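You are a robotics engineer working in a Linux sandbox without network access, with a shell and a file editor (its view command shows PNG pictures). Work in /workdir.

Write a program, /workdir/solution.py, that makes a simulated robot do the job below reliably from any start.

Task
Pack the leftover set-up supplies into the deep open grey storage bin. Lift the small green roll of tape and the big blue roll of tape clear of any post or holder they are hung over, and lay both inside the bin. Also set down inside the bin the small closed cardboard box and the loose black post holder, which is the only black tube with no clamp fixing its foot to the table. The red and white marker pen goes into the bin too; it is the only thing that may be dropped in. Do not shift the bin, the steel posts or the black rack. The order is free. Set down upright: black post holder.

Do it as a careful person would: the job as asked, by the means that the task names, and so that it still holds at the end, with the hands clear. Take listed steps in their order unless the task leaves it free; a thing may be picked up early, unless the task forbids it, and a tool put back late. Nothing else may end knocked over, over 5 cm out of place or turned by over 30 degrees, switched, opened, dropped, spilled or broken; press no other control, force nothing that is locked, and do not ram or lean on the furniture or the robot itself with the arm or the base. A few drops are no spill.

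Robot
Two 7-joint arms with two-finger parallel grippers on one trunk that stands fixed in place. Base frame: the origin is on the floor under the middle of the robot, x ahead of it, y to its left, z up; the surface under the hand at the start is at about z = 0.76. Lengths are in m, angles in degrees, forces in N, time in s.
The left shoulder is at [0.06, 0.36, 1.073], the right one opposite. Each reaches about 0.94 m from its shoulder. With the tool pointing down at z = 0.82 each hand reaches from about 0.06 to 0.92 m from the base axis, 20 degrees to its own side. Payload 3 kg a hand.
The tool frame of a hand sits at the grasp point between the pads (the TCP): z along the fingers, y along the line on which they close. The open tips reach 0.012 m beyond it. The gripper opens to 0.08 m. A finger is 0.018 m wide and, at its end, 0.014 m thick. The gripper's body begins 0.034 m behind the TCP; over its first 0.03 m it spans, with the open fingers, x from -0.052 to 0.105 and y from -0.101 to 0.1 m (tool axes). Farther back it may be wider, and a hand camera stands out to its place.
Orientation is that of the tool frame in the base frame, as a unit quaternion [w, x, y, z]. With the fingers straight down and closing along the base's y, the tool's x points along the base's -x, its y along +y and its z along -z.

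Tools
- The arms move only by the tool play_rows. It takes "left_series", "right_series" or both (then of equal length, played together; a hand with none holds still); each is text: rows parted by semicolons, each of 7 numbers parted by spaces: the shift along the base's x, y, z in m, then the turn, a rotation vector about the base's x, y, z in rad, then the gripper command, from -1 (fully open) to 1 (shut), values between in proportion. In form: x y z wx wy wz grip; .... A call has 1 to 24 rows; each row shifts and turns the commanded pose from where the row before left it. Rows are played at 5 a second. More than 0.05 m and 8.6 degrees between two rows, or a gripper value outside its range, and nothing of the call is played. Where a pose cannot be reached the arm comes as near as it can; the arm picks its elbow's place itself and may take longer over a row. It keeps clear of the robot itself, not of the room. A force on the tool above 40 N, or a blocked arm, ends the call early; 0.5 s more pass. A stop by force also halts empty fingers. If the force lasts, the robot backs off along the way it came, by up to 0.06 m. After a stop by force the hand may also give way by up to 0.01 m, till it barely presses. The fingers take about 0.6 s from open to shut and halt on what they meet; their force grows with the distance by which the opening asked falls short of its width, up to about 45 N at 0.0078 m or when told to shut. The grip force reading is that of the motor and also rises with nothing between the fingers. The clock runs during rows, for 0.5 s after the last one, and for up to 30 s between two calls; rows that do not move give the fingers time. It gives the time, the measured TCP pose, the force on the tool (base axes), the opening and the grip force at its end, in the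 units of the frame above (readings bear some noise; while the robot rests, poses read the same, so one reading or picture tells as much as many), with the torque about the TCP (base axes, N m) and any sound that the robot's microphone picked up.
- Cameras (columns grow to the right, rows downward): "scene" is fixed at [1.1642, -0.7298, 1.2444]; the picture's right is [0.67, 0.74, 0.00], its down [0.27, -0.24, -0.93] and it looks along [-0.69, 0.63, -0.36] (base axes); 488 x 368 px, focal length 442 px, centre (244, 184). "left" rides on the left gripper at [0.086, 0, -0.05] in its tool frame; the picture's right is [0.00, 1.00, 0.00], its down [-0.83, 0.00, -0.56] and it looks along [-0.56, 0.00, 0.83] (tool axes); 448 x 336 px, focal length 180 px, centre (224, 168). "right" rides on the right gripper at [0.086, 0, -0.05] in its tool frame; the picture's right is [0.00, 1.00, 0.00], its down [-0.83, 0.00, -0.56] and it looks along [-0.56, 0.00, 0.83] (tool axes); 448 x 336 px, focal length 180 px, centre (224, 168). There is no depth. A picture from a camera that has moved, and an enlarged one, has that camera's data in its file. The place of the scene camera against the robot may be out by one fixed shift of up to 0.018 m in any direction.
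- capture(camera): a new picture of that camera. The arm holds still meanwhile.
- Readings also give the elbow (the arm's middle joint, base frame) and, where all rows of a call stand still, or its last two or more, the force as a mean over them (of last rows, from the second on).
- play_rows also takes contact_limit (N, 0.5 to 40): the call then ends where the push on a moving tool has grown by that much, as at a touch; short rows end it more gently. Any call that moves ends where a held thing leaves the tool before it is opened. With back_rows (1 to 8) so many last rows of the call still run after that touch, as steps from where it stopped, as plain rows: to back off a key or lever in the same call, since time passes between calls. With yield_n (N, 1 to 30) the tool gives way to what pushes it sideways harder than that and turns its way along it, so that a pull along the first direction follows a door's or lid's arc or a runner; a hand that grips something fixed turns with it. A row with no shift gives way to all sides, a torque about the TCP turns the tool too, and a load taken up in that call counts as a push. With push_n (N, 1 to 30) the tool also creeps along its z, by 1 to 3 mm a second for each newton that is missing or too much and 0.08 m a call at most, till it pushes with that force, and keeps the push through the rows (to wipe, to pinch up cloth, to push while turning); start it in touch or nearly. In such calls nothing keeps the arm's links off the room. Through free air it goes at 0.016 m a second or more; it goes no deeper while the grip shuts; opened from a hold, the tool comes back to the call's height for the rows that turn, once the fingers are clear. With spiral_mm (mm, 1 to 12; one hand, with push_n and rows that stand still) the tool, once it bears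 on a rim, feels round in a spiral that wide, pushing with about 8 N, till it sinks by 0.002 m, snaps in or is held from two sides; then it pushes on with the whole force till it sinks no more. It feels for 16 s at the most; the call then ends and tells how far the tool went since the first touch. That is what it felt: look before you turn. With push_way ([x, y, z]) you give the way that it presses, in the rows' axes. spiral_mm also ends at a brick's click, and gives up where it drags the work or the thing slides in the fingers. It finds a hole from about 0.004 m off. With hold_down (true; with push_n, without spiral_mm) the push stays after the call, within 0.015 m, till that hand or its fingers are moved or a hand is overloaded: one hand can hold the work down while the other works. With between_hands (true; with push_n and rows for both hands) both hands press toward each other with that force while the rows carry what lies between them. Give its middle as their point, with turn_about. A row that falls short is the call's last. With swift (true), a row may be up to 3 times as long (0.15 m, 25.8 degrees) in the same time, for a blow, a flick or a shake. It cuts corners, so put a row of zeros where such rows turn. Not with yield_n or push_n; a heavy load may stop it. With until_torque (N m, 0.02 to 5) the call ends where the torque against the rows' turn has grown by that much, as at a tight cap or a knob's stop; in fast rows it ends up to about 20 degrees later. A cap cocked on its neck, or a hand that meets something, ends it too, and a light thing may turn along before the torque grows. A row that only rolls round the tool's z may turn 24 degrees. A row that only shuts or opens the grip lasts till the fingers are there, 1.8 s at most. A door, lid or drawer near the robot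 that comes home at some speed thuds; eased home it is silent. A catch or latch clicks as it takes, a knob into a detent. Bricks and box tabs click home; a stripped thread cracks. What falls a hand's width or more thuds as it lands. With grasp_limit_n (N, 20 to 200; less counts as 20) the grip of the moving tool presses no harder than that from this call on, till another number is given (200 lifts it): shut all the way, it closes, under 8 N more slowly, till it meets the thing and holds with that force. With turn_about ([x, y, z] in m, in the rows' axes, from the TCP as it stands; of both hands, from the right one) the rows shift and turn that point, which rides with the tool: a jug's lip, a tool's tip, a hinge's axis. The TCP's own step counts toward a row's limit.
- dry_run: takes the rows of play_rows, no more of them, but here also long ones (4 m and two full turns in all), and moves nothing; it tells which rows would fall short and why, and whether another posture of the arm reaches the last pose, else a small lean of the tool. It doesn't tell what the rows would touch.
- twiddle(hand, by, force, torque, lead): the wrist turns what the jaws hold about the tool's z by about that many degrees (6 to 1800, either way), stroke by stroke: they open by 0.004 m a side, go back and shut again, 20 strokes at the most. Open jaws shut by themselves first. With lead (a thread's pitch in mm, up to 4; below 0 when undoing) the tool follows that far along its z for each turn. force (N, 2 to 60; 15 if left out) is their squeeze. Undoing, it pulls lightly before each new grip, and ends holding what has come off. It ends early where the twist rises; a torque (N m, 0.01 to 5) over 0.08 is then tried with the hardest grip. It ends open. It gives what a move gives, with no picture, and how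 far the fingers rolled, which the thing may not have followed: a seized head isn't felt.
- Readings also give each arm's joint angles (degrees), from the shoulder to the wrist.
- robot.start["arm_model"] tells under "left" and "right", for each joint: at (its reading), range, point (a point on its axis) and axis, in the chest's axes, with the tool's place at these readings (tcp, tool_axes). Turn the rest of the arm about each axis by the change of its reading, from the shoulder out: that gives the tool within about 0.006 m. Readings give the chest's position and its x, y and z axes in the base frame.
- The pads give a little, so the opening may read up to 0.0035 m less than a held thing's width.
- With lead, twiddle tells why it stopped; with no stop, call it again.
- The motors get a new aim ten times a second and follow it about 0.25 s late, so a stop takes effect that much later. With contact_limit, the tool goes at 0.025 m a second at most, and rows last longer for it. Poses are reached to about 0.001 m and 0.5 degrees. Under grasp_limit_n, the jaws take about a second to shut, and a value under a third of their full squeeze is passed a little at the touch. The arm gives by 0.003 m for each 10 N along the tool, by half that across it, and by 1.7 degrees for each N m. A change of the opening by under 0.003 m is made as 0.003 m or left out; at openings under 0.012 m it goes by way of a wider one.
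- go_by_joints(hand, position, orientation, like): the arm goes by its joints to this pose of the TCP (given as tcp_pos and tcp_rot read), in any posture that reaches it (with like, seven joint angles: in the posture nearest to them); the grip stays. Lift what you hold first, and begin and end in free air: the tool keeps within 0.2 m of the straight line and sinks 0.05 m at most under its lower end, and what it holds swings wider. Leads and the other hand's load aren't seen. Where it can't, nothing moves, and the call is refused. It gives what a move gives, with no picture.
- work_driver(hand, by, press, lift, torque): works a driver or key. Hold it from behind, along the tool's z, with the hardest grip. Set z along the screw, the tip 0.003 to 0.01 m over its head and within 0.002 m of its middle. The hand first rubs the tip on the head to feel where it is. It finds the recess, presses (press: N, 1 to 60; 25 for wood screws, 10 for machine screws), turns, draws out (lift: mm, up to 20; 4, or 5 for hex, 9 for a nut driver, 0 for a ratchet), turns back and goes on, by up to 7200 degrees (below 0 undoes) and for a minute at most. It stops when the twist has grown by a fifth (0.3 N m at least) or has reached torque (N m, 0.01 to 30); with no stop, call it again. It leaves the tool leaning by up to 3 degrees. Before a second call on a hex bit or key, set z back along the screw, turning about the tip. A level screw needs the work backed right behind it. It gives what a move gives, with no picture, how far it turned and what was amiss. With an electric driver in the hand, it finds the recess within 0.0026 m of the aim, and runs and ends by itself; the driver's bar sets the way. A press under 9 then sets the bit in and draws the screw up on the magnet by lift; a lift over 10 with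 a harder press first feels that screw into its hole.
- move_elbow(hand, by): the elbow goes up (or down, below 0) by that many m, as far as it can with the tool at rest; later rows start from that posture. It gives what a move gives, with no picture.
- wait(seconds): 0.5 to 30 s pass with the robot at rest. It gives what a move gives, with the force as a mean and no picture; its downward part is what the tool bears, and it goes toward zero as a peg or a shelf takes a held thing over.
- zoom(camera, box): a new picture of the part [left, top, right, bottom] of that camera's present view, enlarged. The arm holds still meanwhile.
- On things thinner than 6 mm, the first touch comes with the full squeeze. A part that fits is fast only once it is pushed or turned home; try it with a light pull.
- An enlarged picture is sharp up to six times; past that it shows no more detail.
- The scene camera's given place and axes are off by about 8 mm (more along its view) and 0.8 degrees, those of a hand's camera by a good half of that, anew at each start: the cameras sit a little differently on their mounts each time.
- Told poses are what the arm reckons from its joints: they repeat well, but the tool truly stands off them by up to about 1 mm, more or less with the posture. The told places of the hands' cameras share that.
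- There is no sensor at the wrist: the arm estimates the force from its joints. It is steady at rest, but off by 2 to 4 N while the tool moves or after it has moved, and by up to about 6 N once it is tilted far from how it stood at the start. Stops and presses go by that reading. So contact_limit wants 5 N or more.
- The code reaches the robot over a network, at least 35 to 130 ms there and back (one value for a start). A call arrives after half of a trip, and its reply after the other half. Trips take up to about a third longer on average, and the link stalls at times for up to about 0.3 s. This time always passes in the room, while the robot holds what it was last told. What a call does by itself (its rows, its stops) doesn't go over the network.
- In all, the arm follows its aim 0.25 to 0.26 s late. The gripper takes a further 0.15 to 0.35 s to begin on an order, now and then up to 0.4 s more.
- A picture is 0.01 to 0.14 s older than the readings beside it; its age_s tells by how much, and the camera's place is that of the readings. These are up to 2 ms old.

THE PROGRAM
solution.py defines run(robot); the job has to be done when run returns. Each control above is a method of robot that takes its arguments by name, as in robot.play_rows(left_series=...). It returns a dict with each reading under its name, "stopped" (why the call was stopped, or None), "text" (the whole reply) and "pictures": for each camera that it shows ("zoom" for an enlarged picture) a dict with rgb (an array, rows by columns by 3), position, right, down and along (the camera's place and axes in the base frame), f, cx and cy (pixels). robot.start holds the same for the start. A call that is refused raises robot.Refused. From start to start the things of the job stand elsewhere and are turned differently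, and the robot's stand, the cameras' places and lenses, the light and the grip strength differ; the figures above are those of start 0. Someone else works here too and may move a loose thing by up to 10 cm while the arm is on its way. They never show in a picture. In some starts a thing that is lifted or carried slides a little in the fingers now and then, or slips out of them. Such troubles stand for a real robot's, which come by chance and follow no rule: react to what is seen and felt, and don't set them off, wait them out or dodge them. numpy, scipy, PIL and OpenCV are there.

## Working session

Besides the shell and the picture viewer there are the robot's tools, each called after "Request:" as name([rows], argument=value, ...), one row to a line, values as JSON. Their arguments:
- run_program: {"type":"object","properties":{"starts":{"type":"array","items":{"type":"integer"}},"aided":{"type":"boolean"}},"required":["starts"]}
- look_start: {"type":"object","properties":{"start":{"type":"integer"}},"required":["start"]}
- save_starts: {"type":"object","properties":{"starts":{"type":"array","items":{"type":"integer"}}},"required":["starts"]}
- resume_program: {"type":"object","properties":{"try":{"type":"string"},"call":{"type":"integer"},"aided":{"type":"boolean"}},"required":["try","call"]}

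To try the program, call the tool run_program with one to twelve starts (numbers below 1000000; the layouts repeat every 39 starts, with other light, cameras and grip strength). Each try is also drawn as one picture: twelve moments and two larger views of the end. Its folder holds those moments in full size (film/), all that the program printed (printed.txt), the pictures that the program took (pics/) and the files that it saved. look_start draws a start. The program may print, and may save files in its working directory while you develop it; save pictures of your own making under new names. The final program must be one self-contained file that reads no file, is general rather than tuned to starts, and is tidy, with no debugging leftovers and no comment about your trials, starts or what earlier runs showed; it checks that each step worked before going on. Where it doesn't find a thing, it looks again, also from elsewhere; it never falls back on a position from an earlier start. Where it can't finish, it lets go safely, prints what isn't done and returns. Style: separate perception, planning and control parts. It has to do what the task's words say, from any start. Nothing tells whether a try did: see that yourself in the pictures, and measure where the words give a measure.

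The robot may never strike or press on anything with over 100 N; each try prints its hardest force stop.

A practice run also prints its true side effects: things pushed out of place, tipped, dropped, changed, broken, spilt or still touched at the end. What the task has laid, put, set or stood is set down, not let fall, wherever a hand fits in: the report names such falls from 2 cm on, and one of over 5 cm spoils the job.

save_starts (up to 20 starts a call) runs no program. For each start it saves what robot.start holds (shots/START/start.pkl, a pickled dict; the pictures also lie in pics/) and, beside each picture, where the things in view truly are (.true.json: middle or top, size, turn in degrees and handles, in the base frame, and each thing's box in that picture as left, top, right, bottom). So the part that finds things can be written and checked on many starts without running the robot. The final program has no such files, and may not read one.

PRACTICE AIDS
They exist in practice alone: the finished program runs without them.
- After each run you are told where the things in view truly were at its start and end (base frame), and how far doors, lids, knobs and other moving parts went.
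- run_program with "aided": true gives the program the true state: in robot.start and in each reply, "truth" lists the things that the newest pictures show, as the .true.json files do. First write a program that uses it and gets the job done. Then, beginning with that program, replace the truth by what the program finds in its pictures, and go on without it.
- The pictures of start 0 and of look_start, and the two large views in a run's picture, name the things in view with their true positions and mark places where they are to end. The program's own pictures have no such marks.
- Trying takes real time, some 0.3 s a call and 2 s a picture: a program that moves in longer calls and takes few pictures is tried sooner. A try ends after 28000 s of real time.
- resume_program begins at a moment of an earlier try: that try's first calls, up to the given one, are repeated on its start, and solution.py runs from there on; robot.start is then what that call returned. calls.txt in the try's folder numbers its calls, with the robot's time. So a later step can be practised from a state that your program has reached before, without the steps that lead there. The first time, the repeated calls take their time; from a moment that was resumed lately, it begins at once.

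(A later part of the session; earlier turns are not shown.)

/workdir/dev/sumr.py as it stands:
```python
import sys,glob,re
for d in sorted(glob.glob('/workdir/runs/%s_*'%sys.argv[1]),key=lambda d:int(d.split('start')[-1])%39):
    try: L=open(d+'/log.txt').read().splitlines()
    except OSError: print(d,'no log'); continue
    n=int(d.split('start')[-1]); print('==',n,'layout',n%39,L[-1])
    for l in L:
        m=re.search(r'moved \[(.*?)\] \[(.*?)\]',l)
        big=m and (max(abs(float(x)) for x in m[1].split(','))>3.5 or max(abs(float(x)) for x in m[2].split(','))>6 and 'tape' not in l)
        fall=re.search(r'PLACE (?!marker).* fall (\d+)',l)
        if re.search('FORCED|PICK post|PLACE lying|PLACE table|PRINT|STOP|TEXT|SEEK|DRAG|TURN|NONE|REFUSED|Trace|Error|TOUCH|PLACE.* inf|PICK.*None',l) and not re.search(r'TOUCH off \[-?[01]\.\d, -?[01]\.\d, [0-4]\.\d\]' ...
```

```bash
cd /workdir/dev && python sumr.py 025 | cut -c1-200 | head -120; wc -l src/*.py
```

```text
== 158 layout 2 [302 547s 115c] end
   [ 53 102s  49c] TURN green tape None inf True
   [ 99 179s  59c] PICK post holder left 1.3  [0.667, 0.149, 0.051] [78.0, 20.0, 0.0]
   [121 223s  63c] STOP play_rows stopped in row 14 (left hand): the force on the tool changed by as much as was asked; the commanded pose now l [-1.0, 0.7, 1.6]
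   [202 372s  90c] STOP play_rows stopped in row 12 (right hand): the held thing left the tool; the commanded pose is now the measured one [0.0, -1.5, 0.8]
   [202 372s  90c]    TOUCH off [0.1, -0.2, -20.5] F [0.0, -1.5, 0.8] gap 0.0416
   [202 372s  90c] PRINT box: stopped in row 12 (right hand): the held thing left the tool; the commanded pose is now the measured one
   [215 391s  94c]    SEEK box [51, 52, 53] 1.32 [0.729, -0.348, 0.025] err [0.1, -0.2, 0.0] yaw -0.3 tilt 0/0
   [302 547s 115c] PRINT Everything is in the bin.
== 159 layout 3 [326 586s 123c] end
   [ 64 114s  50c] TURN green tape None inf True
   [ 77 141s  51c] STOP play_rows stopped in row 13 (left hand): the held thing left the tool; the commanded pose is now the measured one [-1.3, 1.0, 0.8]
   [ 77 141s  51c]    TOUCH off [0.4, 0.0, -15.2] F [-1.3, 1.0, 0.8] gap 0.0514
   [ 77 141s  51c] PRINT green tape: stopped in row 13 (left hand): the held thing left the tool; the commanded pose is now the measured one
   [ 89 159s  58c]    SEEK green tape [21, 22, 23] 1.15 [0.71, 0.233, 0.024] err [0.1, -1.6, 0.0]  tilt 20/21
   [ 89 159s  60c] TURN green tape None inf True
   [105 195s  62c] PLACE green tape inf
   [105 195s  62c] PRINT green tape: it cannot be set down there as it is held
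   [106 198s  62c] PLACE table green tape 0.2 tool [0.474, 0.102, 0.019] [-75.0, 16.0, 0.0] rest [0.474, 0.101, 0.009] fall 0
   [171 310s  79c] PICK post holder right 1.1  [0.567, 0.048, 0.051] [77.0, 20.0, 0.0]
   [261 474s 109c] PICK box None inf cramped
   [261 474s 110c] DRAG box None inf
   [323 579s 123c] PICK box None inf cramped
   [323 579s 123c] DRAG box None inf
   [326 586s 123c] PRINT Not done: box
== 161 layout 5 [298 548s 117c] end
   [ 58 105s  50c] TURN green tape None inf True
   [110 197s  61c] PICK post holder left 1.1  [0.617, 0.149, 0.051] [-102.0, 12.0, 0.0]
   [136 249s  65c] STOP play_rows stopped in row 14 (left hand): the force on the tool changed by as much as was asked; the commanded pose now l [-2.0, 1.1, 1.6]
   [231 427s 100c] STOP play_rows stopped in row 14 (right hand): the force on the tool changed by as much as was asked; the commanded pose now  [0.1, -0.8, -3.6]
   [231 427s 100c]    TOUCH off [1.0, -0.3, -0.3] F [0.1, -0.8, -3.6] gap 0.0588
   [298 548s 117c] PRINT Everything is in the bin.
== 162 layout 6 [356 660s 123c] end
   [ 59 109s  50c] TURN green tape None inf True
   [ 75 140s  52c] PLACE green tape 8.6 tool [-0.01, 0.035, 0.053] [-15.0, 12.0, 25.0] rest [-0.009, 0.038, 0.013] fall 31
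   [109 200s  60c] PICK post holder left 1.1  [0.617, 0.149, 0.051] [-102.0, 12.0, 0.0]
   [135 252s  65c] STOP play_rows stopped in row 14 (left hand): the force on the tool changed by as much as was asked; the commanded pose now l [1.5, -0.3, 0.5]
   [213 402s  93c] DRAG box right 21.8 [0.523, -0.415, 0.065] [-45.0, 10.0, 0.0] [-0.021, -0.021, 0.0]
   [219 417s  93c] PRINT box: it is no longer where it was
   [230 433s  98c]    SEEK box [50, 51, 52] 1.31 [0.559, -0.498, 0.025] err [-0.0, -0.1, 0.0] yaw 0.1 tilt 0/0
   [254 474s 100c] STOP play_rows stopped in row 16 (right hand): the held thing left the tool; the commanded pose is now the measured one [0.0, 0.5, 2.2]
   [254 474s 100c] PRINT box: stopped in row 16 (right hand): the held thing left the tool; the commanded pose is now the measured one
   [269 496s 104c]    SEEK box [58, 59, 60] 1.31 [0.563, -0.497, 0.025] err [-0.2, 0.5, 0.0] yaw 0.4 tilt 0/0
   [356 660s 123c] PRINT Everything is in the bin.
== 163 layout 7 [310 570s 111c] end
   [ 61 114s  50c] TURN green tape None inf True
   [112 204s  61c] PICK post holder left 1.1  [0.567, 0.199, 0.051] [-101.0, 12.0, 0.0]
   [137 255s  65c] STOP play_rows stopped in row 14 (left hand): the force on the tool changed by as much as was asked; the commanded pose now l [0.3, 0.9, 3.0]
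   [310 570s 111c] PRINT Everything is in the bin.
== 165 layout 9 [301 557s 111c] end
   [ 57 110s  50c] TURN green tape None inf True
   [108 201s  60c] PICK post holder left 1.1  [0.617, 0.149, 0.051] [-101.0, 12.0, 0.0]
   [134 252s  64c] STOP play_rows stopped in row 14 (left hand): the force on the tool changed by as much as was asked; the commanded pose now l [1.5, -0.2, -0.2]
   [186 352s  81c]    in_hand blue tape 42 1.40/1.40 moved [0.1, 2.4, 4.3] [-0.0, 1.0, -0.0] gap 0.0153 err [0.3, -1.3, 0.4]  tilt 9/9
   [301 557s 111c] PRINT Everything is in the bin.
== 166 layout 10 [381 699s 153c] end
   [ 60 107s  49c] TURN green tape None inf True
   [105 185s  59c] PICK post holder left 1.1  [0.618, 0.198, 0.051] [80.0, 12.0, 0.0]
   [127 228s  63c] STOP play_rows stopped in row 14 (left hand): the force on the tool changed by as much as was asked; the commanded pose now l [-0.7, 1.4, -1.3]
   [164 298s  78c] STOP play_rows stopped in row 5 (right hand): the held thing left the tool; the commanded pose is now the measured one [2.3, 1.6, 1.5]
   [164 298s  78c]    TOUCH off [-0.2, 0.0, -54.9] F [2.3, 1.6, 1.5] gap 0.0
   [164 298s  78c] PRINT blue tape: stopped in row 5 (right hand): the held thing left the tool; the commanded pose is now the measured one
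   [175 313s  84c]    SEEK blue tape [41, 42, 43] 1.47 [0.621, 0.183, 0.012] err [-0.4, -0.9, 0.5]  tilt 0/0
   [181 342s  96c] PRINT blue tape: it is no longer where it was
   [191 357s 101c]    SEEK blue tape [45, 46, 47] 1.45 [0.612, 0.086, 0.012] err [-0.5, -1.2, 0.5]  tilt 0/0
   [256 480s 122c] STOP play_rows stopped in row 4 (right hand): the held thing left the tool; the commanded pose is now the measured one [1.5, -0.9, 0.8]
   [256 480s 122c] TEXT , 0.0, 1.0]] heard: thud stopped in row 4 (right hand): the held thing left the  [28.1, 14.1, -28.0, 115.0, 23.0, 59.1, 57.1]
   [256 480s 122c] PRINT box: stopped in row 4 (right hand): the held thing left the tool; the commanded pose is now the measured one
   [267 494s 126c]    SEEK box [63, 64, 65] 1.27 [0.639, -0.307, 0.025] err [-0.3, -0.2, 0.0] yaw 0.8 tilt 0/0
   [334 614s 139c] STOP go_by_joints stopped (left hand): the held thing left the tool; the commanded pose is now the measured one [0.6, -1.0, 0.0]
   [334 614s 139c] TEXT .0005, 1.0]] heard: thud stopped (left hand): the held thing left the tool; the  [31.2, -33.3, -3.7, 107.3, -2.0, 105.9, 27.5]
   [334 614s 139c] PRINT marker pen: stopped (left hand): the held thing left the tool; the commanded pose is now the measured one
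   [344 628s 143c]    SEEK marker pen [79, 80, 81] 1.18 [0.581, 0.111, 0.009] err [2.1, 1.0, -0.2] yaw -0.7 tilt 0/18
   [381 699s 153c] PRINT Everything is in the bin.
== 167 layout 11 [280 517s 109c] end
   [102 190s  60c] PICK post holder left 1.3  [0.667, 0.098, 0.051] [79.0, 20.0, 0.0]
   [280 517s 109c] PRINT Everything is in the bin.
== 168 layout 12 [369 674s 128c] end
   [ 55 102s  49c] TURN green tape None inf True
   [110 199s  60c] PICK post holder left 1.1  [0.668, 0.149, 0.051] [-101.0, 12.0, 0.0]
   [203 374s  91c] DRAG box right 11.8 [0.749, -0.445, 0.065] [15.0, -0.0, 0.0] [-0.071, 0.071, 0.0]
   [226 414s  96c]    SEEK box [51, 52, 53] 1.29 [0.682, -0.377, 0.025] err [-1.4, -0.0, 0.0] yaw -0.8 tilt 0/0
   [237 438s  98c] STOP play_rows stopped in row 7 (right hand): the held thing left the tool; the commanded pose is now the measured one [-0.1, -1.1, -0.8]
   [237 438s  98c]    TOUCH off [0.4, -0.2, -42.2] F [-0.1, -1.1, -0.8] gap 0.0476
   [237 438s  98c] PRINT box: stopped in row 7 (right hand): the held thing left the tool; the commanded pose is now the measured one
   [249 456s 102c]    SEEK box [56, 57, 58] 1.27 [0.681, -0.377, 0.025] err [-1.3, 0.4, 0.0] yaw -0.1 tilt 0/0
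   [262 485s 104c] STOP play_rows stopped in row 3 (right hand): the held thing left the tool; the commanded pose is now the measured one [-0.7, 0.0, -3.3]
   [262 485s 104c] TEXT , 0.0, 1.0]] heard: thud stopped in row 3 (right hand): the held thing left the  [30.3, 28.0, -38.9, 101.2, 28.5, 69.8, 28.0]
   [262 485s 104c] PRINT box: stopped in row 3 (right hand): the held thing left the tool; the commanded pose is now the measured one
   [273 500s 108c]    SEEK box [61, 62, 63] 1.27 [0.681, -0.376, 0.025] err [-0.7, 0.1, 0.0] yaw -0.0 tilt 0/0
   [369 674s 128c] PRINT Everything is in the bin.
== 169 layout 13 [314 574s 128c] end
   [ 55 102s  50c] TURN green tape None inf True
   [102 182s  60c] PICK post holder left 1.1  [0.668, 0.149, 0.051] [-89.0, 12.0, 0.0]
   [122 221s  64c] STOP play_rows stopped in row 14 (left hand): the force on the tool changed by as much as was asked; the commanded pose now l [-1.7, -0.6, 0.7]
   [153 283s  80c] PRINT blue tape: it is no longer where it was
   [167 305s  85c]    SEEK blue tape [40, 41, 42] 1.47 [0.683, 0.185, 0.012] err [0.8, -0.9, 0.5]  tilt 0/0
   [314 574s 128c] PRINT Everything is in the bin.
== 170 layout 14 [284 516s 119c] end
   [ 55 105s  48c] PICK green tape None inf cramped
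   [ 55 105s  48c] TURN green tape None inf True
   [ 64 118s  53c] PICK post holder right 2.5  [0.71, 0.052, 0.051] [169.0, 12.0, 0.0]
   [214 394s 103c] STOP play_rows stopped in row 4 (left hand): the held thing left the tool; the commanded pose is now the measured one [0.4, 0.4, 0.1]
   [214 394s 103c] PRINT marker pen: stopped in row 4 (left hand): the held thing left the tool; the commanded pose is now the measured one
   [227 413s 107c]    SEEK marker pen [54, 55, 56] 1.15 [0.748, 0.237, 0.009] err [0.7, 1.0, -0.2] yaw -0.3 tilt 0/179
   [243 446s 110c]    in_hand marker pen 59 1.06/1.06 moved [-4.0, 0.7, 0.7] [-3.0, -0.0, -0.0] gap 0.0166 err [2.9, -2.2, -0.2] yaw 0.7 tilt 0/179
   [248 454s 111c]    in_hand marker pen 60 1.04/1.03 moved [-4.4, 1.3, 1.4] [1.0, -0.0, 0.0] gap 0.0166 err [6.8, 2.1, -1.7] yaw -0.2 tilt 0/179
   [281 508s 119c] PICK green tape None inf cramped
   [281 508s 119c] TURN green tape None inf True
   [284 516s 119c] PRINT Not done: green tape
== 172 layout 16 [275 518s 105c] end
   [ 54 112s  51c] TURN green tape None inf True
   [ 99 193s  61c] PICK post holder left 1.1  [0.668, 0.249, 0.051] [78.0, 12.0, 0.0]
   [275 518s 105c] PRINT Everything is in the bin.
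  124 src/a_geo.py
  209 src/b_shapes.py
  220 src/c_view.py
  208 src/d_find.py
  143 src/e_scene.py
  129 src/f_kin.py
  372 src/g_plan.py
  141 src/h_arm.py
  242 src/i_job.py
   17 src/s_survey.py
   77 src/z_dev.py
 1882 total
```

```bash
cd /workdir/dev && ls ../runs | tail -15; grep -v "   search" ../runs/025_start159/log.txt | cut -c1-175 | tail -60
```

```text
024_start126
024_start128
024_start129
025_start158
025_start159
025_start161
025_start162
025_start163
025_start165
025_start166
025_start167
025_start168
025_start169
025_start170
025_start172
[ 99 186s  61c]    shut 0.0611 36.3
[105 195s  62c]    in_hand green tape 26 1.21/1.23 moved [-0.8, -1.3, 0.0] [1.0, 1.0, -2.0] gap 0.0611 err [1.0, -1.1, -0.8]  tilt 21/21
[105 195s  62c] PLACE green tape inf
[105 195s  62c] PRINT green tape: it cannot be set down there as it is held
[106 198s  62c] PLACE table green tape 0.2 tool [0.474, 0.102, 0.019] [-75.0, 16.0, 0.0] rest [0.474, 0.101, 0.009] fall 0
[110 203s  63c]    in_hand green tape 27 1.25/1.25 moved [-2.0, -0.3, -0.6] [1.0, -1.0, 0.0] gap 0.0611 err [1.1, -1.2, -1.4]  tilt 2/1
[128 234s  65c]    confirm green tape [28, 29, 30] 1.28 err [-0.6, -0.5, 0.5]  tilt 0/0
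[128 234s  69c] PICK green tape right 7.6  [0.532, 0.23, 0.019] [151.0, 24.0, 0.0]
[132 248s  69c]    confirm green tape [31] 1.33 err [0.3, -0.4, 0.5]  tilt 0/0
[134 250s  69c]    confirm green tape [32] 1.31 err [0.2, -0.4, 0.5]  tilt 0/0
[136 253s  69c]    shut 0.0611 35.9
[142 262s  70c]    in_hand green tape 33 1.26/1.25 moved [-0.2, 0.4, 0.8] [-0.0, -1.0, -0.0] gap 0.0611 err [-0.5, 0.6, -0.6]  tilt 1/0
[142 262s  71c] PLACE green tape 7.3 tool [-0.011, 0.031, 0.051] [-15.0, 23.0, 20.0] rest [-0.01, 0.034, 0.013] fall 27
[148 272s  72c]    in_hand green tape 34 1.31/1.31 moved [0.6, -0.7, 1.8] [0.0, -2.0, -0.0] gap 0.0607 err [0.1, 0.3, -1.5]  tilt 20/20
[162 295s  75c]    confirm bin [35, 36, 37] 1.39 err [-0.4, -0.3, -0.5] yaw -0.2 tilt 0/0
[162 295s  75c] SETTLED green tape [35, 36, 37] 0.98 [-0.012, 0.037, 0.013] err [-0.6, -0.6, 0.4]  tilt 1/0 doubts []
[171 310s  78c]    confirm post holder [38, 39, 40] 1.10 err [0.6, -1.6, 0.0] yaw -13.5 tilt 0/0
[171 310s  79c] PICK post holder right 1.1  [0.567, 0.048, 0.051] [77.0, 20.0, 0.0]
[177 325s  80c]    confirm post holder [41] 1.07 err [0.2, -2.4, 0.0] yaw -16.2 tilt 0/0
[179 328s  81c]    confirm post holder [42] 1.17 err [0.4, -1.6, 0.0] yaw -14.7 tilt 0/0
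[181 332s  81c]    shut 0.0389 36.5
[186 339s  82c]    in_hand post holder 43 1.17/1.12 moved [-1.1, -0.4, 1.5] [-1.0, 3.0, 2.0] gap 0.0392 err [-0.4, -1.7, -1.9] yaw -15.8 tilt 3/0
[186 339s  82c] PLACE post holder 1.0 tool [0.05, -0.06, 0.055] [178.0, 19.0, 0.0] rest [0.049, -0.067, 0.039] fall 0
[192 348s  83c]    in_hand post holder 44 1.14/1.14 moved [-2.7, -0.5, 0.4] [-0.0, -0.0, 1.0] gap 0.0392 err [-0.9, -0.5, -1.8] yaw -15.6 tilt 1/2
[207 372s  86c]    confirm bin [45, 46, 47] 1.36 err [0.7, -0.6, 0.5] yaw -0.1 tilt 0/0
[207 372s  86c]    confirm green tape [45, 46, 47] 1.03 err [-0.8, -0.5, -0.1]  tilt 0/0
[207 372s  86c] SETTLED post holder [45, 46, 47] 1.08 [0.048, -0.066, 0.039] err [0.1, 1.4, -0.4] yaw -10.9 tilt 2/0 doubts []
[216 388s  88c]    confirm blue tape [48, 49, 50] 1.48 err [-0.6, -1.2, 0.5]  tilt 0/0
[216 388s  98c] PICK blue tape right 3.5  [0.569, -0.015, 0.024] [0.0, 22.0, 0.0]
[221 408s  99c]    confirm blue tape [51] 1.38 err [-0.6, -1.0, 0.5]  tilt 0/0
[223 411s  99c]    confirm blue tape [52] 1.40 err [-0.3, -0.8, 0.5]  tilt 0/0
[225 414s  99c]    shut 0.0189 36.6
[231 423s 100c]    in_hand blue tape 53 1.39/1.39 moved [1.5, -0.0, 1.5] [-1.0, -1.0, 1.0] gap 0.0189 err [-0.6, -0.5, -0.3]  tilt 1/0
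[231 423s 100c] PLACE blue tape 3.4 tool [-0.016, -0.008, 0.048] [-11.0, 20.0, -2.0] rest [-0.008, 0.037, 0.016] fall 18
[236 430s 101c]    in_hand blue tape 54 1.39/1.39 moved [1.8, 0.0, 1.0] [-0.0, 2.0, 1.0] gap 0.0189 err [0.2, -0.4, -0.0]  tilt 2/2
[253 459s 106c]    confirm bin [55, 56, 57] 1.37 err [-0.6, -0.4, 0.5] yaw -0.3 tilt 0/0
[253 459s 106c]    confirm green tape [55, 56, 57] 0.99 err [-0.0, -0.1, 2.9]  tilt 0/0
[253 459s 108c]    confirm post holder [55, 56, 57] 1.09 err [-0.0, 1.3, -1.0] yaw -9.3 tilt 2/0
[253 459s 108c] SETTLED blue tape [55, 56, 57] 1.44 [-0.01, 0.036, 0.017] err [-0.2, -0.5, 1.0]  tilt 1/0 doubts []
[261 474s 109c]    confirm box [58, 59, 60] 1.29 err [-0.3, -0.8, 0.0] yaw 0.6 tilt 0/0
[261 474s 109c] PICK box None inf cramped
[261 474s 110c] DRAG box None inf
[274 495s 111c]    confirm marker pen [61, 62, 63] 1.20 err [1.2, -0.6, -1.0] yaw -0.1 tilt 1/0
[274 495s 114c] PICK marker pen left 3.7  [0.617, 0.402, 0.014] [-88.0, 11.0, 0.0]
[279 509s 114c]    confirm marker pen [64] 1.20 err [2.0, -0.7, -1.2] yaw 0.2 tilt 1/0
[281 511s 114c]    confirm marker pen [65] 1.20 err [1.8, -0.9, 0.9] yaw 0.2 tilt 0/0
[283 514s 114c]    shut 0.0155 36.3
[289 523s 115c]    in_hand marker pen 66 1.09/1.09 moved [-0.2, 0.1, -0.9] [0.0, 3.0, -0.0] gap 0.0155 err [1.3, -0.4, -0.7] yaw 0.2 tilt 2/0
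[289 523s 115c] PLACE marker pen 3.0 tool [0.0, 0.038, 0.098] [95.0, 10.0, -0.0] rest [-0.0, 0.038, 0.041] fall 51
[296 533s 116c]    in_hand marker pen 67 1.12/1.12 moved [2.1, 0.5, -1.6] [1.0, 1.0, -0.0] gap 0.0155 err [0.6, -2.0, 0.8] yaw 0.7 tilt 1/0
[310 555s 119c]    confirm bin [68, 69, 70] 1.35 err [0.4, -0.9, 0.5] yaw -0.2 tilt 0/0
[310 555s 119c]    confirm green tape [68, 69, 70] 0.43 err [0.5, -1.0, 1.9]  tilt 2/0
[310 555s 121c]    confirm post holder [68, 69, 70] 1.08 err [0.6, -0.0, -0.8] yaw -10.5 tilt 0/0
[310 555s 122c]    confirm blue tape [68, 69, 70] 1.13 err [0.5, -1.2, 0.5]  tilt 0/0
[310 555s 122c] SETTLED marker pen [68, 69, 70] 1.17 [-0.0, 0.043, 0.037] err [0.8, -3.0, -0.8] yaw 0.3 tilt 0/0 doubts []
[323 579s 123c]    confirm box [71, 72, 73] 1.29 err [-0.1, -1.1, 0.0] yaw 0.6 tilt 0/0
[323 579s 123c] PICK box None inf cramped
[323 579s 123c] DRAG box None inf
[326 586s 123c] PRINT Not done: box
[326 586s 123c] end
```

```bash
cd /workdir/dev && cat src/g_plan.py
```

```text
# ======================================================================================
# Planning: room on the table, grips and places
# ======================================================================================

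OPEN = 0.08
RELEASE = 0.009
DRAG_GAP = 0.016
CRUISE = 0.23
ABOVE_ALL = 0.14
CAMERA_AT = np.array([0.086, 0, -0.05])
UNPROVEN_COST = 8
STACKING_COST = 12
REGRIP_COST = 25


class Terrain:
    """Heights within reach of a level origin, in its axes, on a grid of 1 mm."""

    def __init__(self, origin, things, clutter=None, without=None, reach=0.45):
        self.origin, self.reach, self.grown = origin, reach, {}
        axis = np.arange(-round(reach * 1000), round(reach * 1000)) / 1000
        self.heights = np.zeros((len(axis), len(axis)), np.float32)
        if clutter is not None:
            self.heights.flat = clutter.heights()[cell_of(carry(origin, vec(*grid(axis, axis, 0))))]
        skins = {shape: carry(inverse(origin) @ pose, shape.skin) for shape, pose in things}
        for skin in skins.values():
            footprint = cv2.convexHull(np.int32(np.rint((skin[:, 1::-1] + reach) * 1000)))
            cv2.fillConvexPoly(self.heights, footprint, 0)
            cv2.polylines(self.heights, [footprint], True, 0, 12)
        skins.pop(without, None)
        for skin in skins.values():
            skin = skin[np.abs(skin[:, :2]).max(1) < axis[-1]]
            np.maximum.at(self.heights.ravel(), self.index(skin + reach), np.float32(skin[:, 2]))
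        self.heights[self.heights > BIN_FLOOR + 0.001] += 0.0015

    def index(self, points):
        return np.rint(points[..., :2] * 1000).astype(np.int32) @ np.int32([len(self.heights), 1])

    def depths(self, points, spots, margin):
        """How far under the surface each of a body's points lies, with the body over each spot."""
        if margin not in self.grown:
            self.grown[margin] = cv2.dilate(self.heights, disc(margin, 0.001)).ravel()
        cells = self.index(spots + self.reach)[:, None] + self.index(points)
        return self.grown[margin].take(cells, mode="clip") - np.float32(points[:, 2])

    def lowest(self, points, spots, margin):
        """For each spot, how low a body made of these points can be brought straight down over it."""
        return self.depths(points, spots, margin).max(1)

    def blocks(self, tool, gap, margin):
        """The share of the hand that cannot come straight down with it to this pose."""
        points = carry(inverse(self.origin) @ tool, hand_points(round(gap, 3)))
        return np.mean(self.depths(points, np.zeros((1, 2)), margin) > -0.0005)

    def room(self, spots):
        """Distance from each spot to the nearest thing."""
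        return ndimage.distance_transform_edt(self.heights == 0).take(self.index(spots + self.reach)) / 1000


def opening_for(width):
    return min(width + 0.02, OPEN)


def grips(shape, pose):
    """Tool poses that hold a thing, each with the width between the pads and a cost."""
    level = shape.level(pose)

    def around(direction, position, rotation):
        return frame(pose[:3, 3], level.T @ turned(heading(direction))) @ frame(position, rotation)

    if shape is GREEN:
        yaw, tilt = grid(np.arange(0, 360, 15), [16, 8, 24, 0])
        return around(level[2], (0, 0, 0.01), aim(yaw, tilt)), 0.062, np.abs(tilt - 12) / 40
    if shape is BLUE:
        yaw, side, tilt = grid(np.arange(0, 360, 15), [-1, 1], [14, 22, 4])
        position = turned(yaw)[..., 1] * 0.047 * side[:, None] + 0.012 * UP
        return around(level[2], position, aim(yaw, tilt)), 0.018, np.abs(tilt - 14) / 40
    if shape is MARKER:
        yaw, along, tilt, roll = grid([0, 180], [0, -0.015, 0.015, -0.03, 0.03], [0, 12, 25, 35], [0, -10, 10])
        position = vec(along, 0, 0.005 + tilt / 1e4 * (tilt < 30) + np.abs(roll) / 3300)
        cost = np.abs(along) / 0.02 + tilt / 20 + np.abs(roll) / 6
        return around(pose[:3, 2], position, aim(yaw, tilt, roll)), 0.0166, cost
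    if shape is BOX:
        corners = BOX.corners @ (level @ pose[:3, :3]).T
        edge = max((corners[4] - corners[0], corners[2] - corners[0]), key=lambda e: norm(e[:2]))
        half = (corners @ turned(heading(edge))).max(0)
        yaw, along, tilt = grid([0, 90, 180, 270], [0, -0.012, 0.012, -0.024, 0.024], [14, 4, 22, 32, 42])
        width = 2 * np.where(yaw % 180, half[0], half[1])
        position = turned(yaw)[..., 0] * along[:, None] + (half[2] - 0.006) * UP
        cost = np.where(width < 0.07, np.abs(along) / 0.03 + np.abs(tilt - 14) / 20, np.inf)
        return around(edge, position, aim(yaw, tilt)), width, cost
    if pose[2, 2] < 0.8:
        return fallen_holder_grips(pose)
    yaw, tilt, height = grid([0, 180, 90, 270, -15, 15, 165, 195], [12, 5, 20, 26], [0.016, 0.021, 0.026])
    over_knob = yaw % 180 == 90
    cost = np.abs(wrap(yaw, 90)) / 30 + np.abs(tilt - 12) / 30 + (height - 0.016) / 0.005
    return pose @ frame(vec(0.007 * over_knob, 0, height), aim(yaw, tilt)), np.where(over_knob, 0.039, 0.0244), cost


def fallen_holder_grips(pose):
    """Grips across the tube, and from end to end. Only those that lean towards its top can stand it up."""
    flat = frame(pose[:3, 3], HOLDER.level(pose, lying=True).T @ turned(heading(pose[:3, 2])))
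    yaw, lean, along, above = grid([0, 180], [78, 65, 52, 44, 36, 20, 5, -12, -27, -40],
                                   [-0.016, -0.005, 0.005, 0.015, 0.026], [0.003, 0.007])
    tools = flat @ frame(vec(along, 0, above), aim(yaw, np.where(yaw == 0, lean, -lean)))
    stands = (lean > 33) & (carry(inverse(pose) @ tools, hand_points(OPEN)[::3])[..., 2].min(1) > -0.028)

    def meets_knob(spins):
        knob = carry(frame(rotation=turned(spins)), KNOB.corners()).reshape(-1, 3)
        x, y, z = np.moveaxis(carry(inverse(tools) @ pose, knob), -1, 0)
        return ((np.abs(x) < 0.01) & (np.abs(y) > 0.012) & (z < 0.013)).any(1)

    costs = np.where(stands, (78 - lean) / 40, 10) + slant(tools[:, :3, 2]) / 40 + above / 0.004
    costs += 1.5 * meets_knob(np.arange(0, 360, 20)) + 14 * meets_knob(np.array([-15, 0, 15]))
    yaw, tilt, aside = grid([-90, 90], [0, 15, 30, 45, 55, -12, -22, -30], [0, -0.005, 0.005])
    by_ends = flat @ frame(vec(0, aside, 0.004), aim(yaw, tilt))
    costs = np.r_[costs, 15 + np.abs(tilt) / 20 + np.abs(aside) / 0.005]
    return np.r_[tools, by_ends], np.repeat([0.0244, 0.07], [len(tools), len(by_ends)]), costs


def turning_grips(shape, pose):
    """Grips askew across a rod that lies: closing the fingers turns it into line with them."""
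    skew, yaw, tilt = grid([-55, -40, -25, 25, 40, 55], [0, 180], [0, 12, 25, 35, 45])
    tools = frame(pose[:3, 3] + 0.008 * UP, aim(heading(pose[:3, 2]) + yaw + skew, tilt))
    skew = np.radians(np.abs(skew))
    return tools, 2 * shape.parts[0].radius / np.cos(skew) + 0.02 * np.tan(skew), 3 * skew + tilt / 30


@dataclass
class Pick:
    cost: float = np.inf
    hand: str = None
    tool: np.ndarray = None
    width: float = 0.0
    cramped: bool = True


@dataclass
class Look:
    cost: float = np.inf
    hand: str = None
    tools: list = ()


@dataclass
class Drag:
    cost: float = np.inf
    hand: str = None
    tool: np.ndarray = None
    shift: np.ndarray = None


@dataclass
class Place:
    """Where the tool lets go, where the thing comes to rest, and how wide the fingers open."""
    cost: float = np.inf
    tool: np.ndarray = None
    rest: np.ndarray = None
    opening: float = OPEN


def cheapest(*options):
    return min(options, key=lambda option: option.cost)


class Placing:
    """Ways to set down a thing that is held as it is, with the tool at the given pose.
    hardship gives a cost for tool poses."""

    LEANS = {HOLDER: ([0], [0]), BOX: ([-6, 0, 6], [-16, -8, 0, 8, 16]), MARKER: ([-12, 0, 12], [0]),
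             BLUE: ([-8, 0, 8, 16], [-18, -9, 0, 9, 18]), GREEN: ([-8, 0, 8, 16], [-27, -18, -9, 0, 9, 18, 27])}

    def __init__(self, shape, pose, tool, width, terrain, hardship, lying=False):
        self.shape, self.held, self.terrain, self.hardship = shape, inverse(tool) @ pose, terrain, hardship
        self.level = angles_of(frame(rotation=shape.level(pose, lying) @ tool[:3, :3])) * (0, 1, 1)
        self.standing = shape is HOLDER and not lying
        under_knob = self.standing and inverse(self.held)[2, 3] < 0.008
        self.opening = OPEN if under_knob else min(width + RELEASE, OPEN)
        self.hand = hand_points(round(self.opening, 3)) - self.held[:3, 3]
        self.body = shape.probes @ self.held[:3, :3].T

    def in_bin(self):
        """The hand fits into the bin only lengthwise; the pen is let go across it."""
        if not -25 < self.level[1] < 60 or abs(self.level[2]) > 45:
            return Place()
        yaws = np.add.outer([0, 180], [-9, 0, 9]).ravel() + 90 * (self.shape is MARKER)
        spots = vec(*grid(np.arange(-0.056, 0.057, 0.004), np.arange(-0.096, 0.097, 0.004)))
        place = self.best(yaws, self.LEANS[self.shape], spots, self.slot)
        for step in (1.0, 0.5) if place.tool is not None else ():
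            tool = inverse(self.terrain.origin) @ place.tool
            yaw, tilt, roll = angles_of(tool) - self.level
            leans = [np.unique(np.clip(lean + step * np.array([-4, 0, 4]), min(span), max(span)).round(1))
                     for lean, span in zip((tilt, roll), self.LEANS[self.shape])]
            spots = (tool @ self.held)[:2, 3].round(3) + 0.002 * step * vec(*grid(range(-3, 4), range(-3, 4)))
            place = cheapest(place, self.best(yaw + step * np.array([-4, 0, 4]), leans, spots, self.slot))
        return place

    def slot(self, spots, body):
        """The tapes lie one within the other at the back, so that holder and box have the front."""
        across, along = np.abs(spots[:, 0]), spots[:, 1]
        if self.shape is HOLDER:
            beside = np.where(spots[:, 0] > 0, across + body[:, 0].min(), across - body[:, 0].max())
            return np.maximum(0.033 - beside, 0) / 0.004 + np.abs(along + 0.07) / 0.01
        if self.shape is BOX:
            return np.abs(across - 0.02) / 0.02 + np.abs(along + 0.06) / 0.03
        if self.shape is MARKER:
            return across / 0.03 + np.abs(along - 0.042) / 0.01
        return np.maximum(across - 0.009, 0) / 0.0015 + np.maximum(0.033 - along, 0) / 0.003

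    def on_table(self):
        """A roomy place on the table."""
        spots = vec(*grid(np.arange(-0.12, 0.13, 0.02), np.arange(-0.32, 0.33, 0.02)))
        room = self.terrain.room(spots)
        costs = 8 * ramp(room, 0.13, 0.03) + norm(spots) / 0.2
        return self.best(np.arange(0, 360, 20), ([0], [0]), spots[room > 0.03], lambda *_: costs[room > 0.03])

    def best(self, yaws, leans, spots, wish):
        """The best place with one of these yaws and leans of the hand, on one of these spots."""
        options = [option for yaw in yaws for option in self.options(yaw, leans, spots, wish)]
        tools, rests, costs = map(np.concatenate, zip(*options))
        possible = np.isfinite(costs)
        if not possible.any():
            return Place()
        tools, rests = self.terrain.origin @ tools[possible], self.terrain.origin @ rests[possible]
        costs = costs[possible] + self.hardship(tools)
        return cheapest(Place(), Place(costs.min(), tools[costs.argmin()], rests[costs.argmin()], self.opening))

    def options(self, yaw, leans, spots, wish):
        """Tool poses, resting poses and costs on the best spots, for each lean."""
        flat, lowest = aim(yaw, *self.level[1:]), self.terrain.lowest
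        height, cost = self.resting(self.body @ flat.T, spots)
        cost = cost + wish(spots, self.body @ flat.T)
        best = np.argsort(cost)[:min(120, np.isfinite(cost).sum())]
        spots, height, cost = spots[best], height[best], cost[best]
        for tilt, roll in zip(*grid(*leans)):
            rotation = aim(*self.level + (yaw, tilt, roll))
            hand = self.hand @ rotation.T
            hand = hand[hand[:, 2] < 0.14]
            touch = lowest(self.body @ rotation.T, spots, 0.002)
            stop = np.maximum(lowest(hand, spots, 0.002) + 0.001, touch)
            tight = ramp(lowest(hand, spots, 0.004) - stop, 0, 0.02)
            yield (frame(vec(*spots.T, stop) - rotation @ self.held[:3, 3], rotation),
                   frame(vec(*spots.T, height), flat @ self.held[:3, :3]),
                   cost + self.fall_cost(stop - height, stop - touch) + tight + (abs(tilt) + abs(roll)) / 40)

    def resting(self, body, spots):
        """Height of the thing's middle at rest on each spot, and a cost for lying on or close to others."""
        height, roomy = self.terrain.lowest(body, spots, 0.002), self.terrain.lowest(body, spots, 0.005)
        raised = height + body[:, 2].min() - BIN_FLOOR
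        if self.shape is MARKER:
            return height, np.where(raised < 0.056, (roomy > height + 0.01) + raised / 0.03, np.inf)
        stacked = np.where((raised < 0.056) & (self.shape is not HOLDER), STACKING_COST + raised / 0.01, np.inf)
        return height, np.where(raised < 0.002, 1.5 * (roomy > height + 0.002), stacked)

    def fall_cost(self, sinking, drop):
        """sinking: how far the thing's middle comes down once let go; drop: how far before it touches."""
        if self.shape is MARKER:
            return sinking / 0.03
        if self.standing:
            return np.where(drop < 0.002, 0, np.inf)
        cost = (np.maximum(sinking, 0) + drop) / 0.01 + np.maximum(sinking - 0.02, 0) / 0.004
        return np.where(sinking < 0.04, cost, np.inf)


class Planner:
    def __init__(self, scene, arms):
        self.scene, self.arms, self.failures = scene, arms, []

    def hardship(self, hand, tools):
        """Strain of the arm at these poses and above them, and a cost for repeating what has failed."""
        above = at_height(tools, CRUISE)
        cost = self.arms[hand].posture(np.stack([tools, above, nearly_upright(above)])).strain().max(0)
        return cost + sum(4 * (np.abs((tools - failed) * (1, 1, 1, 40)).max((-1, -2)) < 0.15) for failed in self.failures)

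    def terrain(self, origin, without, reach=0.45):
        return Terrain(origin, self.scene.things(), self.scene.clutter, without, reach)

    def in_bin(self, hand, shape, pose, tool, width, terrain=None):
        """Where in the bin a hand sets down a thing that it holds."""
        terrain = terrain or self.terrain(self.scene.poses[BIN], shape)
        return Placing(shape, pose, tool, width, terrain, partial(self.hardship, hand)).in_bin()

    def on_table(self, hand, shape, pose, tool, width, lying=False):
        """Where on the table's front part, to that hand's side, it sets the thing down for a new grip."""
        def hardship(tools):
            cost = self.hardship(hand, tools)
            return cost + self.standing_up(terrain, tools @ inverse(tool) @ pose) if lying else cost

        terrain = self.terrain(frame((self.scene.clutter.edge + 0.16, 0.25 * SIDE[hand], 0)), shape, 0.7)
        return Placing(shape, pose, tool, width, terrain, hardship, lying).on_table()

    def standing_up(self, terrain, poses):
        """For each pose of the lying holder, how hard it is to take it from towards its top."""
        tools = at_height(frame(poses[:, :3, 3], aim(heading(poses[:, :3, 2]), 55)), 0.018)
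        costs = np.min([self.hardship(hand, tools) for hand in self.arms], 0)
        for index in np.flatnonzero(np.isfinite(costs)):
            costs[index] += sum(6 * (terrain.blocks(tools[index], 0.05, margin) > 0) for margin in (0.007, 0.012, 0.02))
        return costs

    def picks(self, shape, grips_of):
        """All of some grips that the hands can take. The clutter's heights are only an upper bound, so
        a grip that reaches a little way into them is dear, but not ruled out."""
        pose = self.scene.poses[shape]
        others = self.terrain(frame(pose[:3, 3] * (1, 1, 0)), shape)
        known = Terrain(others.origin, self.scene.things())
        tools, widths, costs = grips_of(shape, pose)
        widths = np.broadcast_to(widths, costs.shape)
        costs = {hand: costs + np.abs(angles_of(tools)[:, 2]) / 10 + self.hardship(hand, tools) for hand in self.arms}
        for index in np.flatnonzero(np.isfinite(np.minimum(*costs.values()))):
            tool, gap = tools[index], opening_for(widths[index])
            blocked = np.array([others.blocks(tool, gap, margin) for margin in (0.004, 0.007, 0.012, 0.02)])
            if blocked[0] < 0.15 and not known.blocks(tool, gap, 0.002):
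                tight = UNPROVEN_COST * (blocked[0] > 0) + 30 * blocked[0] + 0.6 * np.count_nonzero(blocked)
                yield from (Pick(costs[hand][index] + tight, hand, tool, widths[index], blocked[0] > 0) for hand in self.arms)

    def pick(self, shape):
        """The hand and grip with which a thing is best picked up and then set down in the bin."""
        pose, best, tried = self.scene.poses[shape], Pick(), {}
        terrain = self.terrain(self.scene.poses[BIN], shape)
        for pick in sorted(self.picks(shape, grips), key=lambda option: option.cost):
            if pick.cost + 1 >= best.cost:
                break
            held = inverse(pick.tool) @ pose
            key = pick.hand, *np.rint(held[:3, 3] / 0.002), *np.rint(np.abs(held[:3, 2]) * 20)
            if key not in tried:
                tried[key] = self.in_bin(pick.hand, shape, pose, pick.tool, pick.width, terrain).cost
            pick.cost += min(tried[key], REGRIP_COST)
            best = cheapest(best, pick)
        return best

    def turn(self, shape):
        """How a rod that lies so that no hand fits across it is turned where it lies."""
        lies = shape in (HOLDER, MARKER) and slant(self.scene.poses[shape][:3, 2]) > 60
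        return cheapest(Pick(), *self.picks(shape, turning_grips)) if lies else Pick()

    def drag(self, shape):
        """How the fingertips, pressed on top of a thing that is hemmed in, draw it into the open."""
        pose, best = self.scene.poses[shape], Drag()
        terrain = self.terrain(frame(pose[:3, 3] * (1, 1, 0)), shape)
        body = shape.probes @ pose[:3, :3].T
        way, length = grid(np.arange(0, 360, 15), [0.03, 0.05, 0.07, 0.1])
        shifts = turned(way)[..., 0] * length[:, None]
        rubs = np.max([terrain.lowest(body, part * shifts[:, :2], 0.002) for part in (0.3, 0.6, 1)], 0) > pose[2, 3] + 0.003
        costs = 20 * ramp(terrain.room(shifts[:, :2]), 0.13, 0.03) + length / 0.03
        costs[rubs | (pose[0, 3] + shifts[:, 0] < self.scene.clutter.edge + 0.04)] = np.inf
        shift = shifts[costs.argmin()]
        yaw, tilt = grid(np.arange(0, 360, 15), [0, 10, -10])
        for tool, lean in zip(frame(pose[:3, 3] + UP * (body[:, 2].max() + 0.015), aim(yaw, tilt)), np.abs(tilt)):
            ends = np.stack([tool, shifted(tool, shift)])
            tight = [any(terrain.blocks(end, DRAG_GAP, margin) for end in ends) for margin in (0.004, 0.012, 0.02)]
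            for hand in () if tight[0] else self.arms:
                cost = costs.min() + sum(tight) + lean / 10 + self.hardship(hand, ends).max()
                best = cheapest(best, Drag(cost, hand, tool, shift))
        return best

    def look(self, hand, point, start):
        """Three tool poses from which the hand's camera sees a point on the table from different sides."""
        yaw, tilt, standoff = grid(np.arange(0, 360, 20), [8, 18, 28], [0.13, 0.08, 0.03, -0.03, -0.1])
        rotation = aim(yaw, tilt)
        position = point - turned(yaw)[..., 0] * standoff[:, None] - rotation @ CAMERA_AT
        tools = frame(vec(position[:, 0], position[:, 1], CRUISE), rotation)
        posture = self.arms[hand].posture(tools)
        costs = posture.strain() + (0.13 - standoff) / 0.05 + np.abs(tilt - 18) / 40
        chosen, total = [], 0
        for _ in range(3):
            chosen.append(costs.argmin())
            total += costs.min()
            costs = costs + 6 * ramp(np.abs(wrap(yaw - yaw[chosen[-1]])), 115, 40)
        chosen.sort(key=posture.roll.take, reverse=bool(self.arms[hand].posture(start).roll > 0))
        return cheapest(Look(), Look(total, hand, tools[chosen]))
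```

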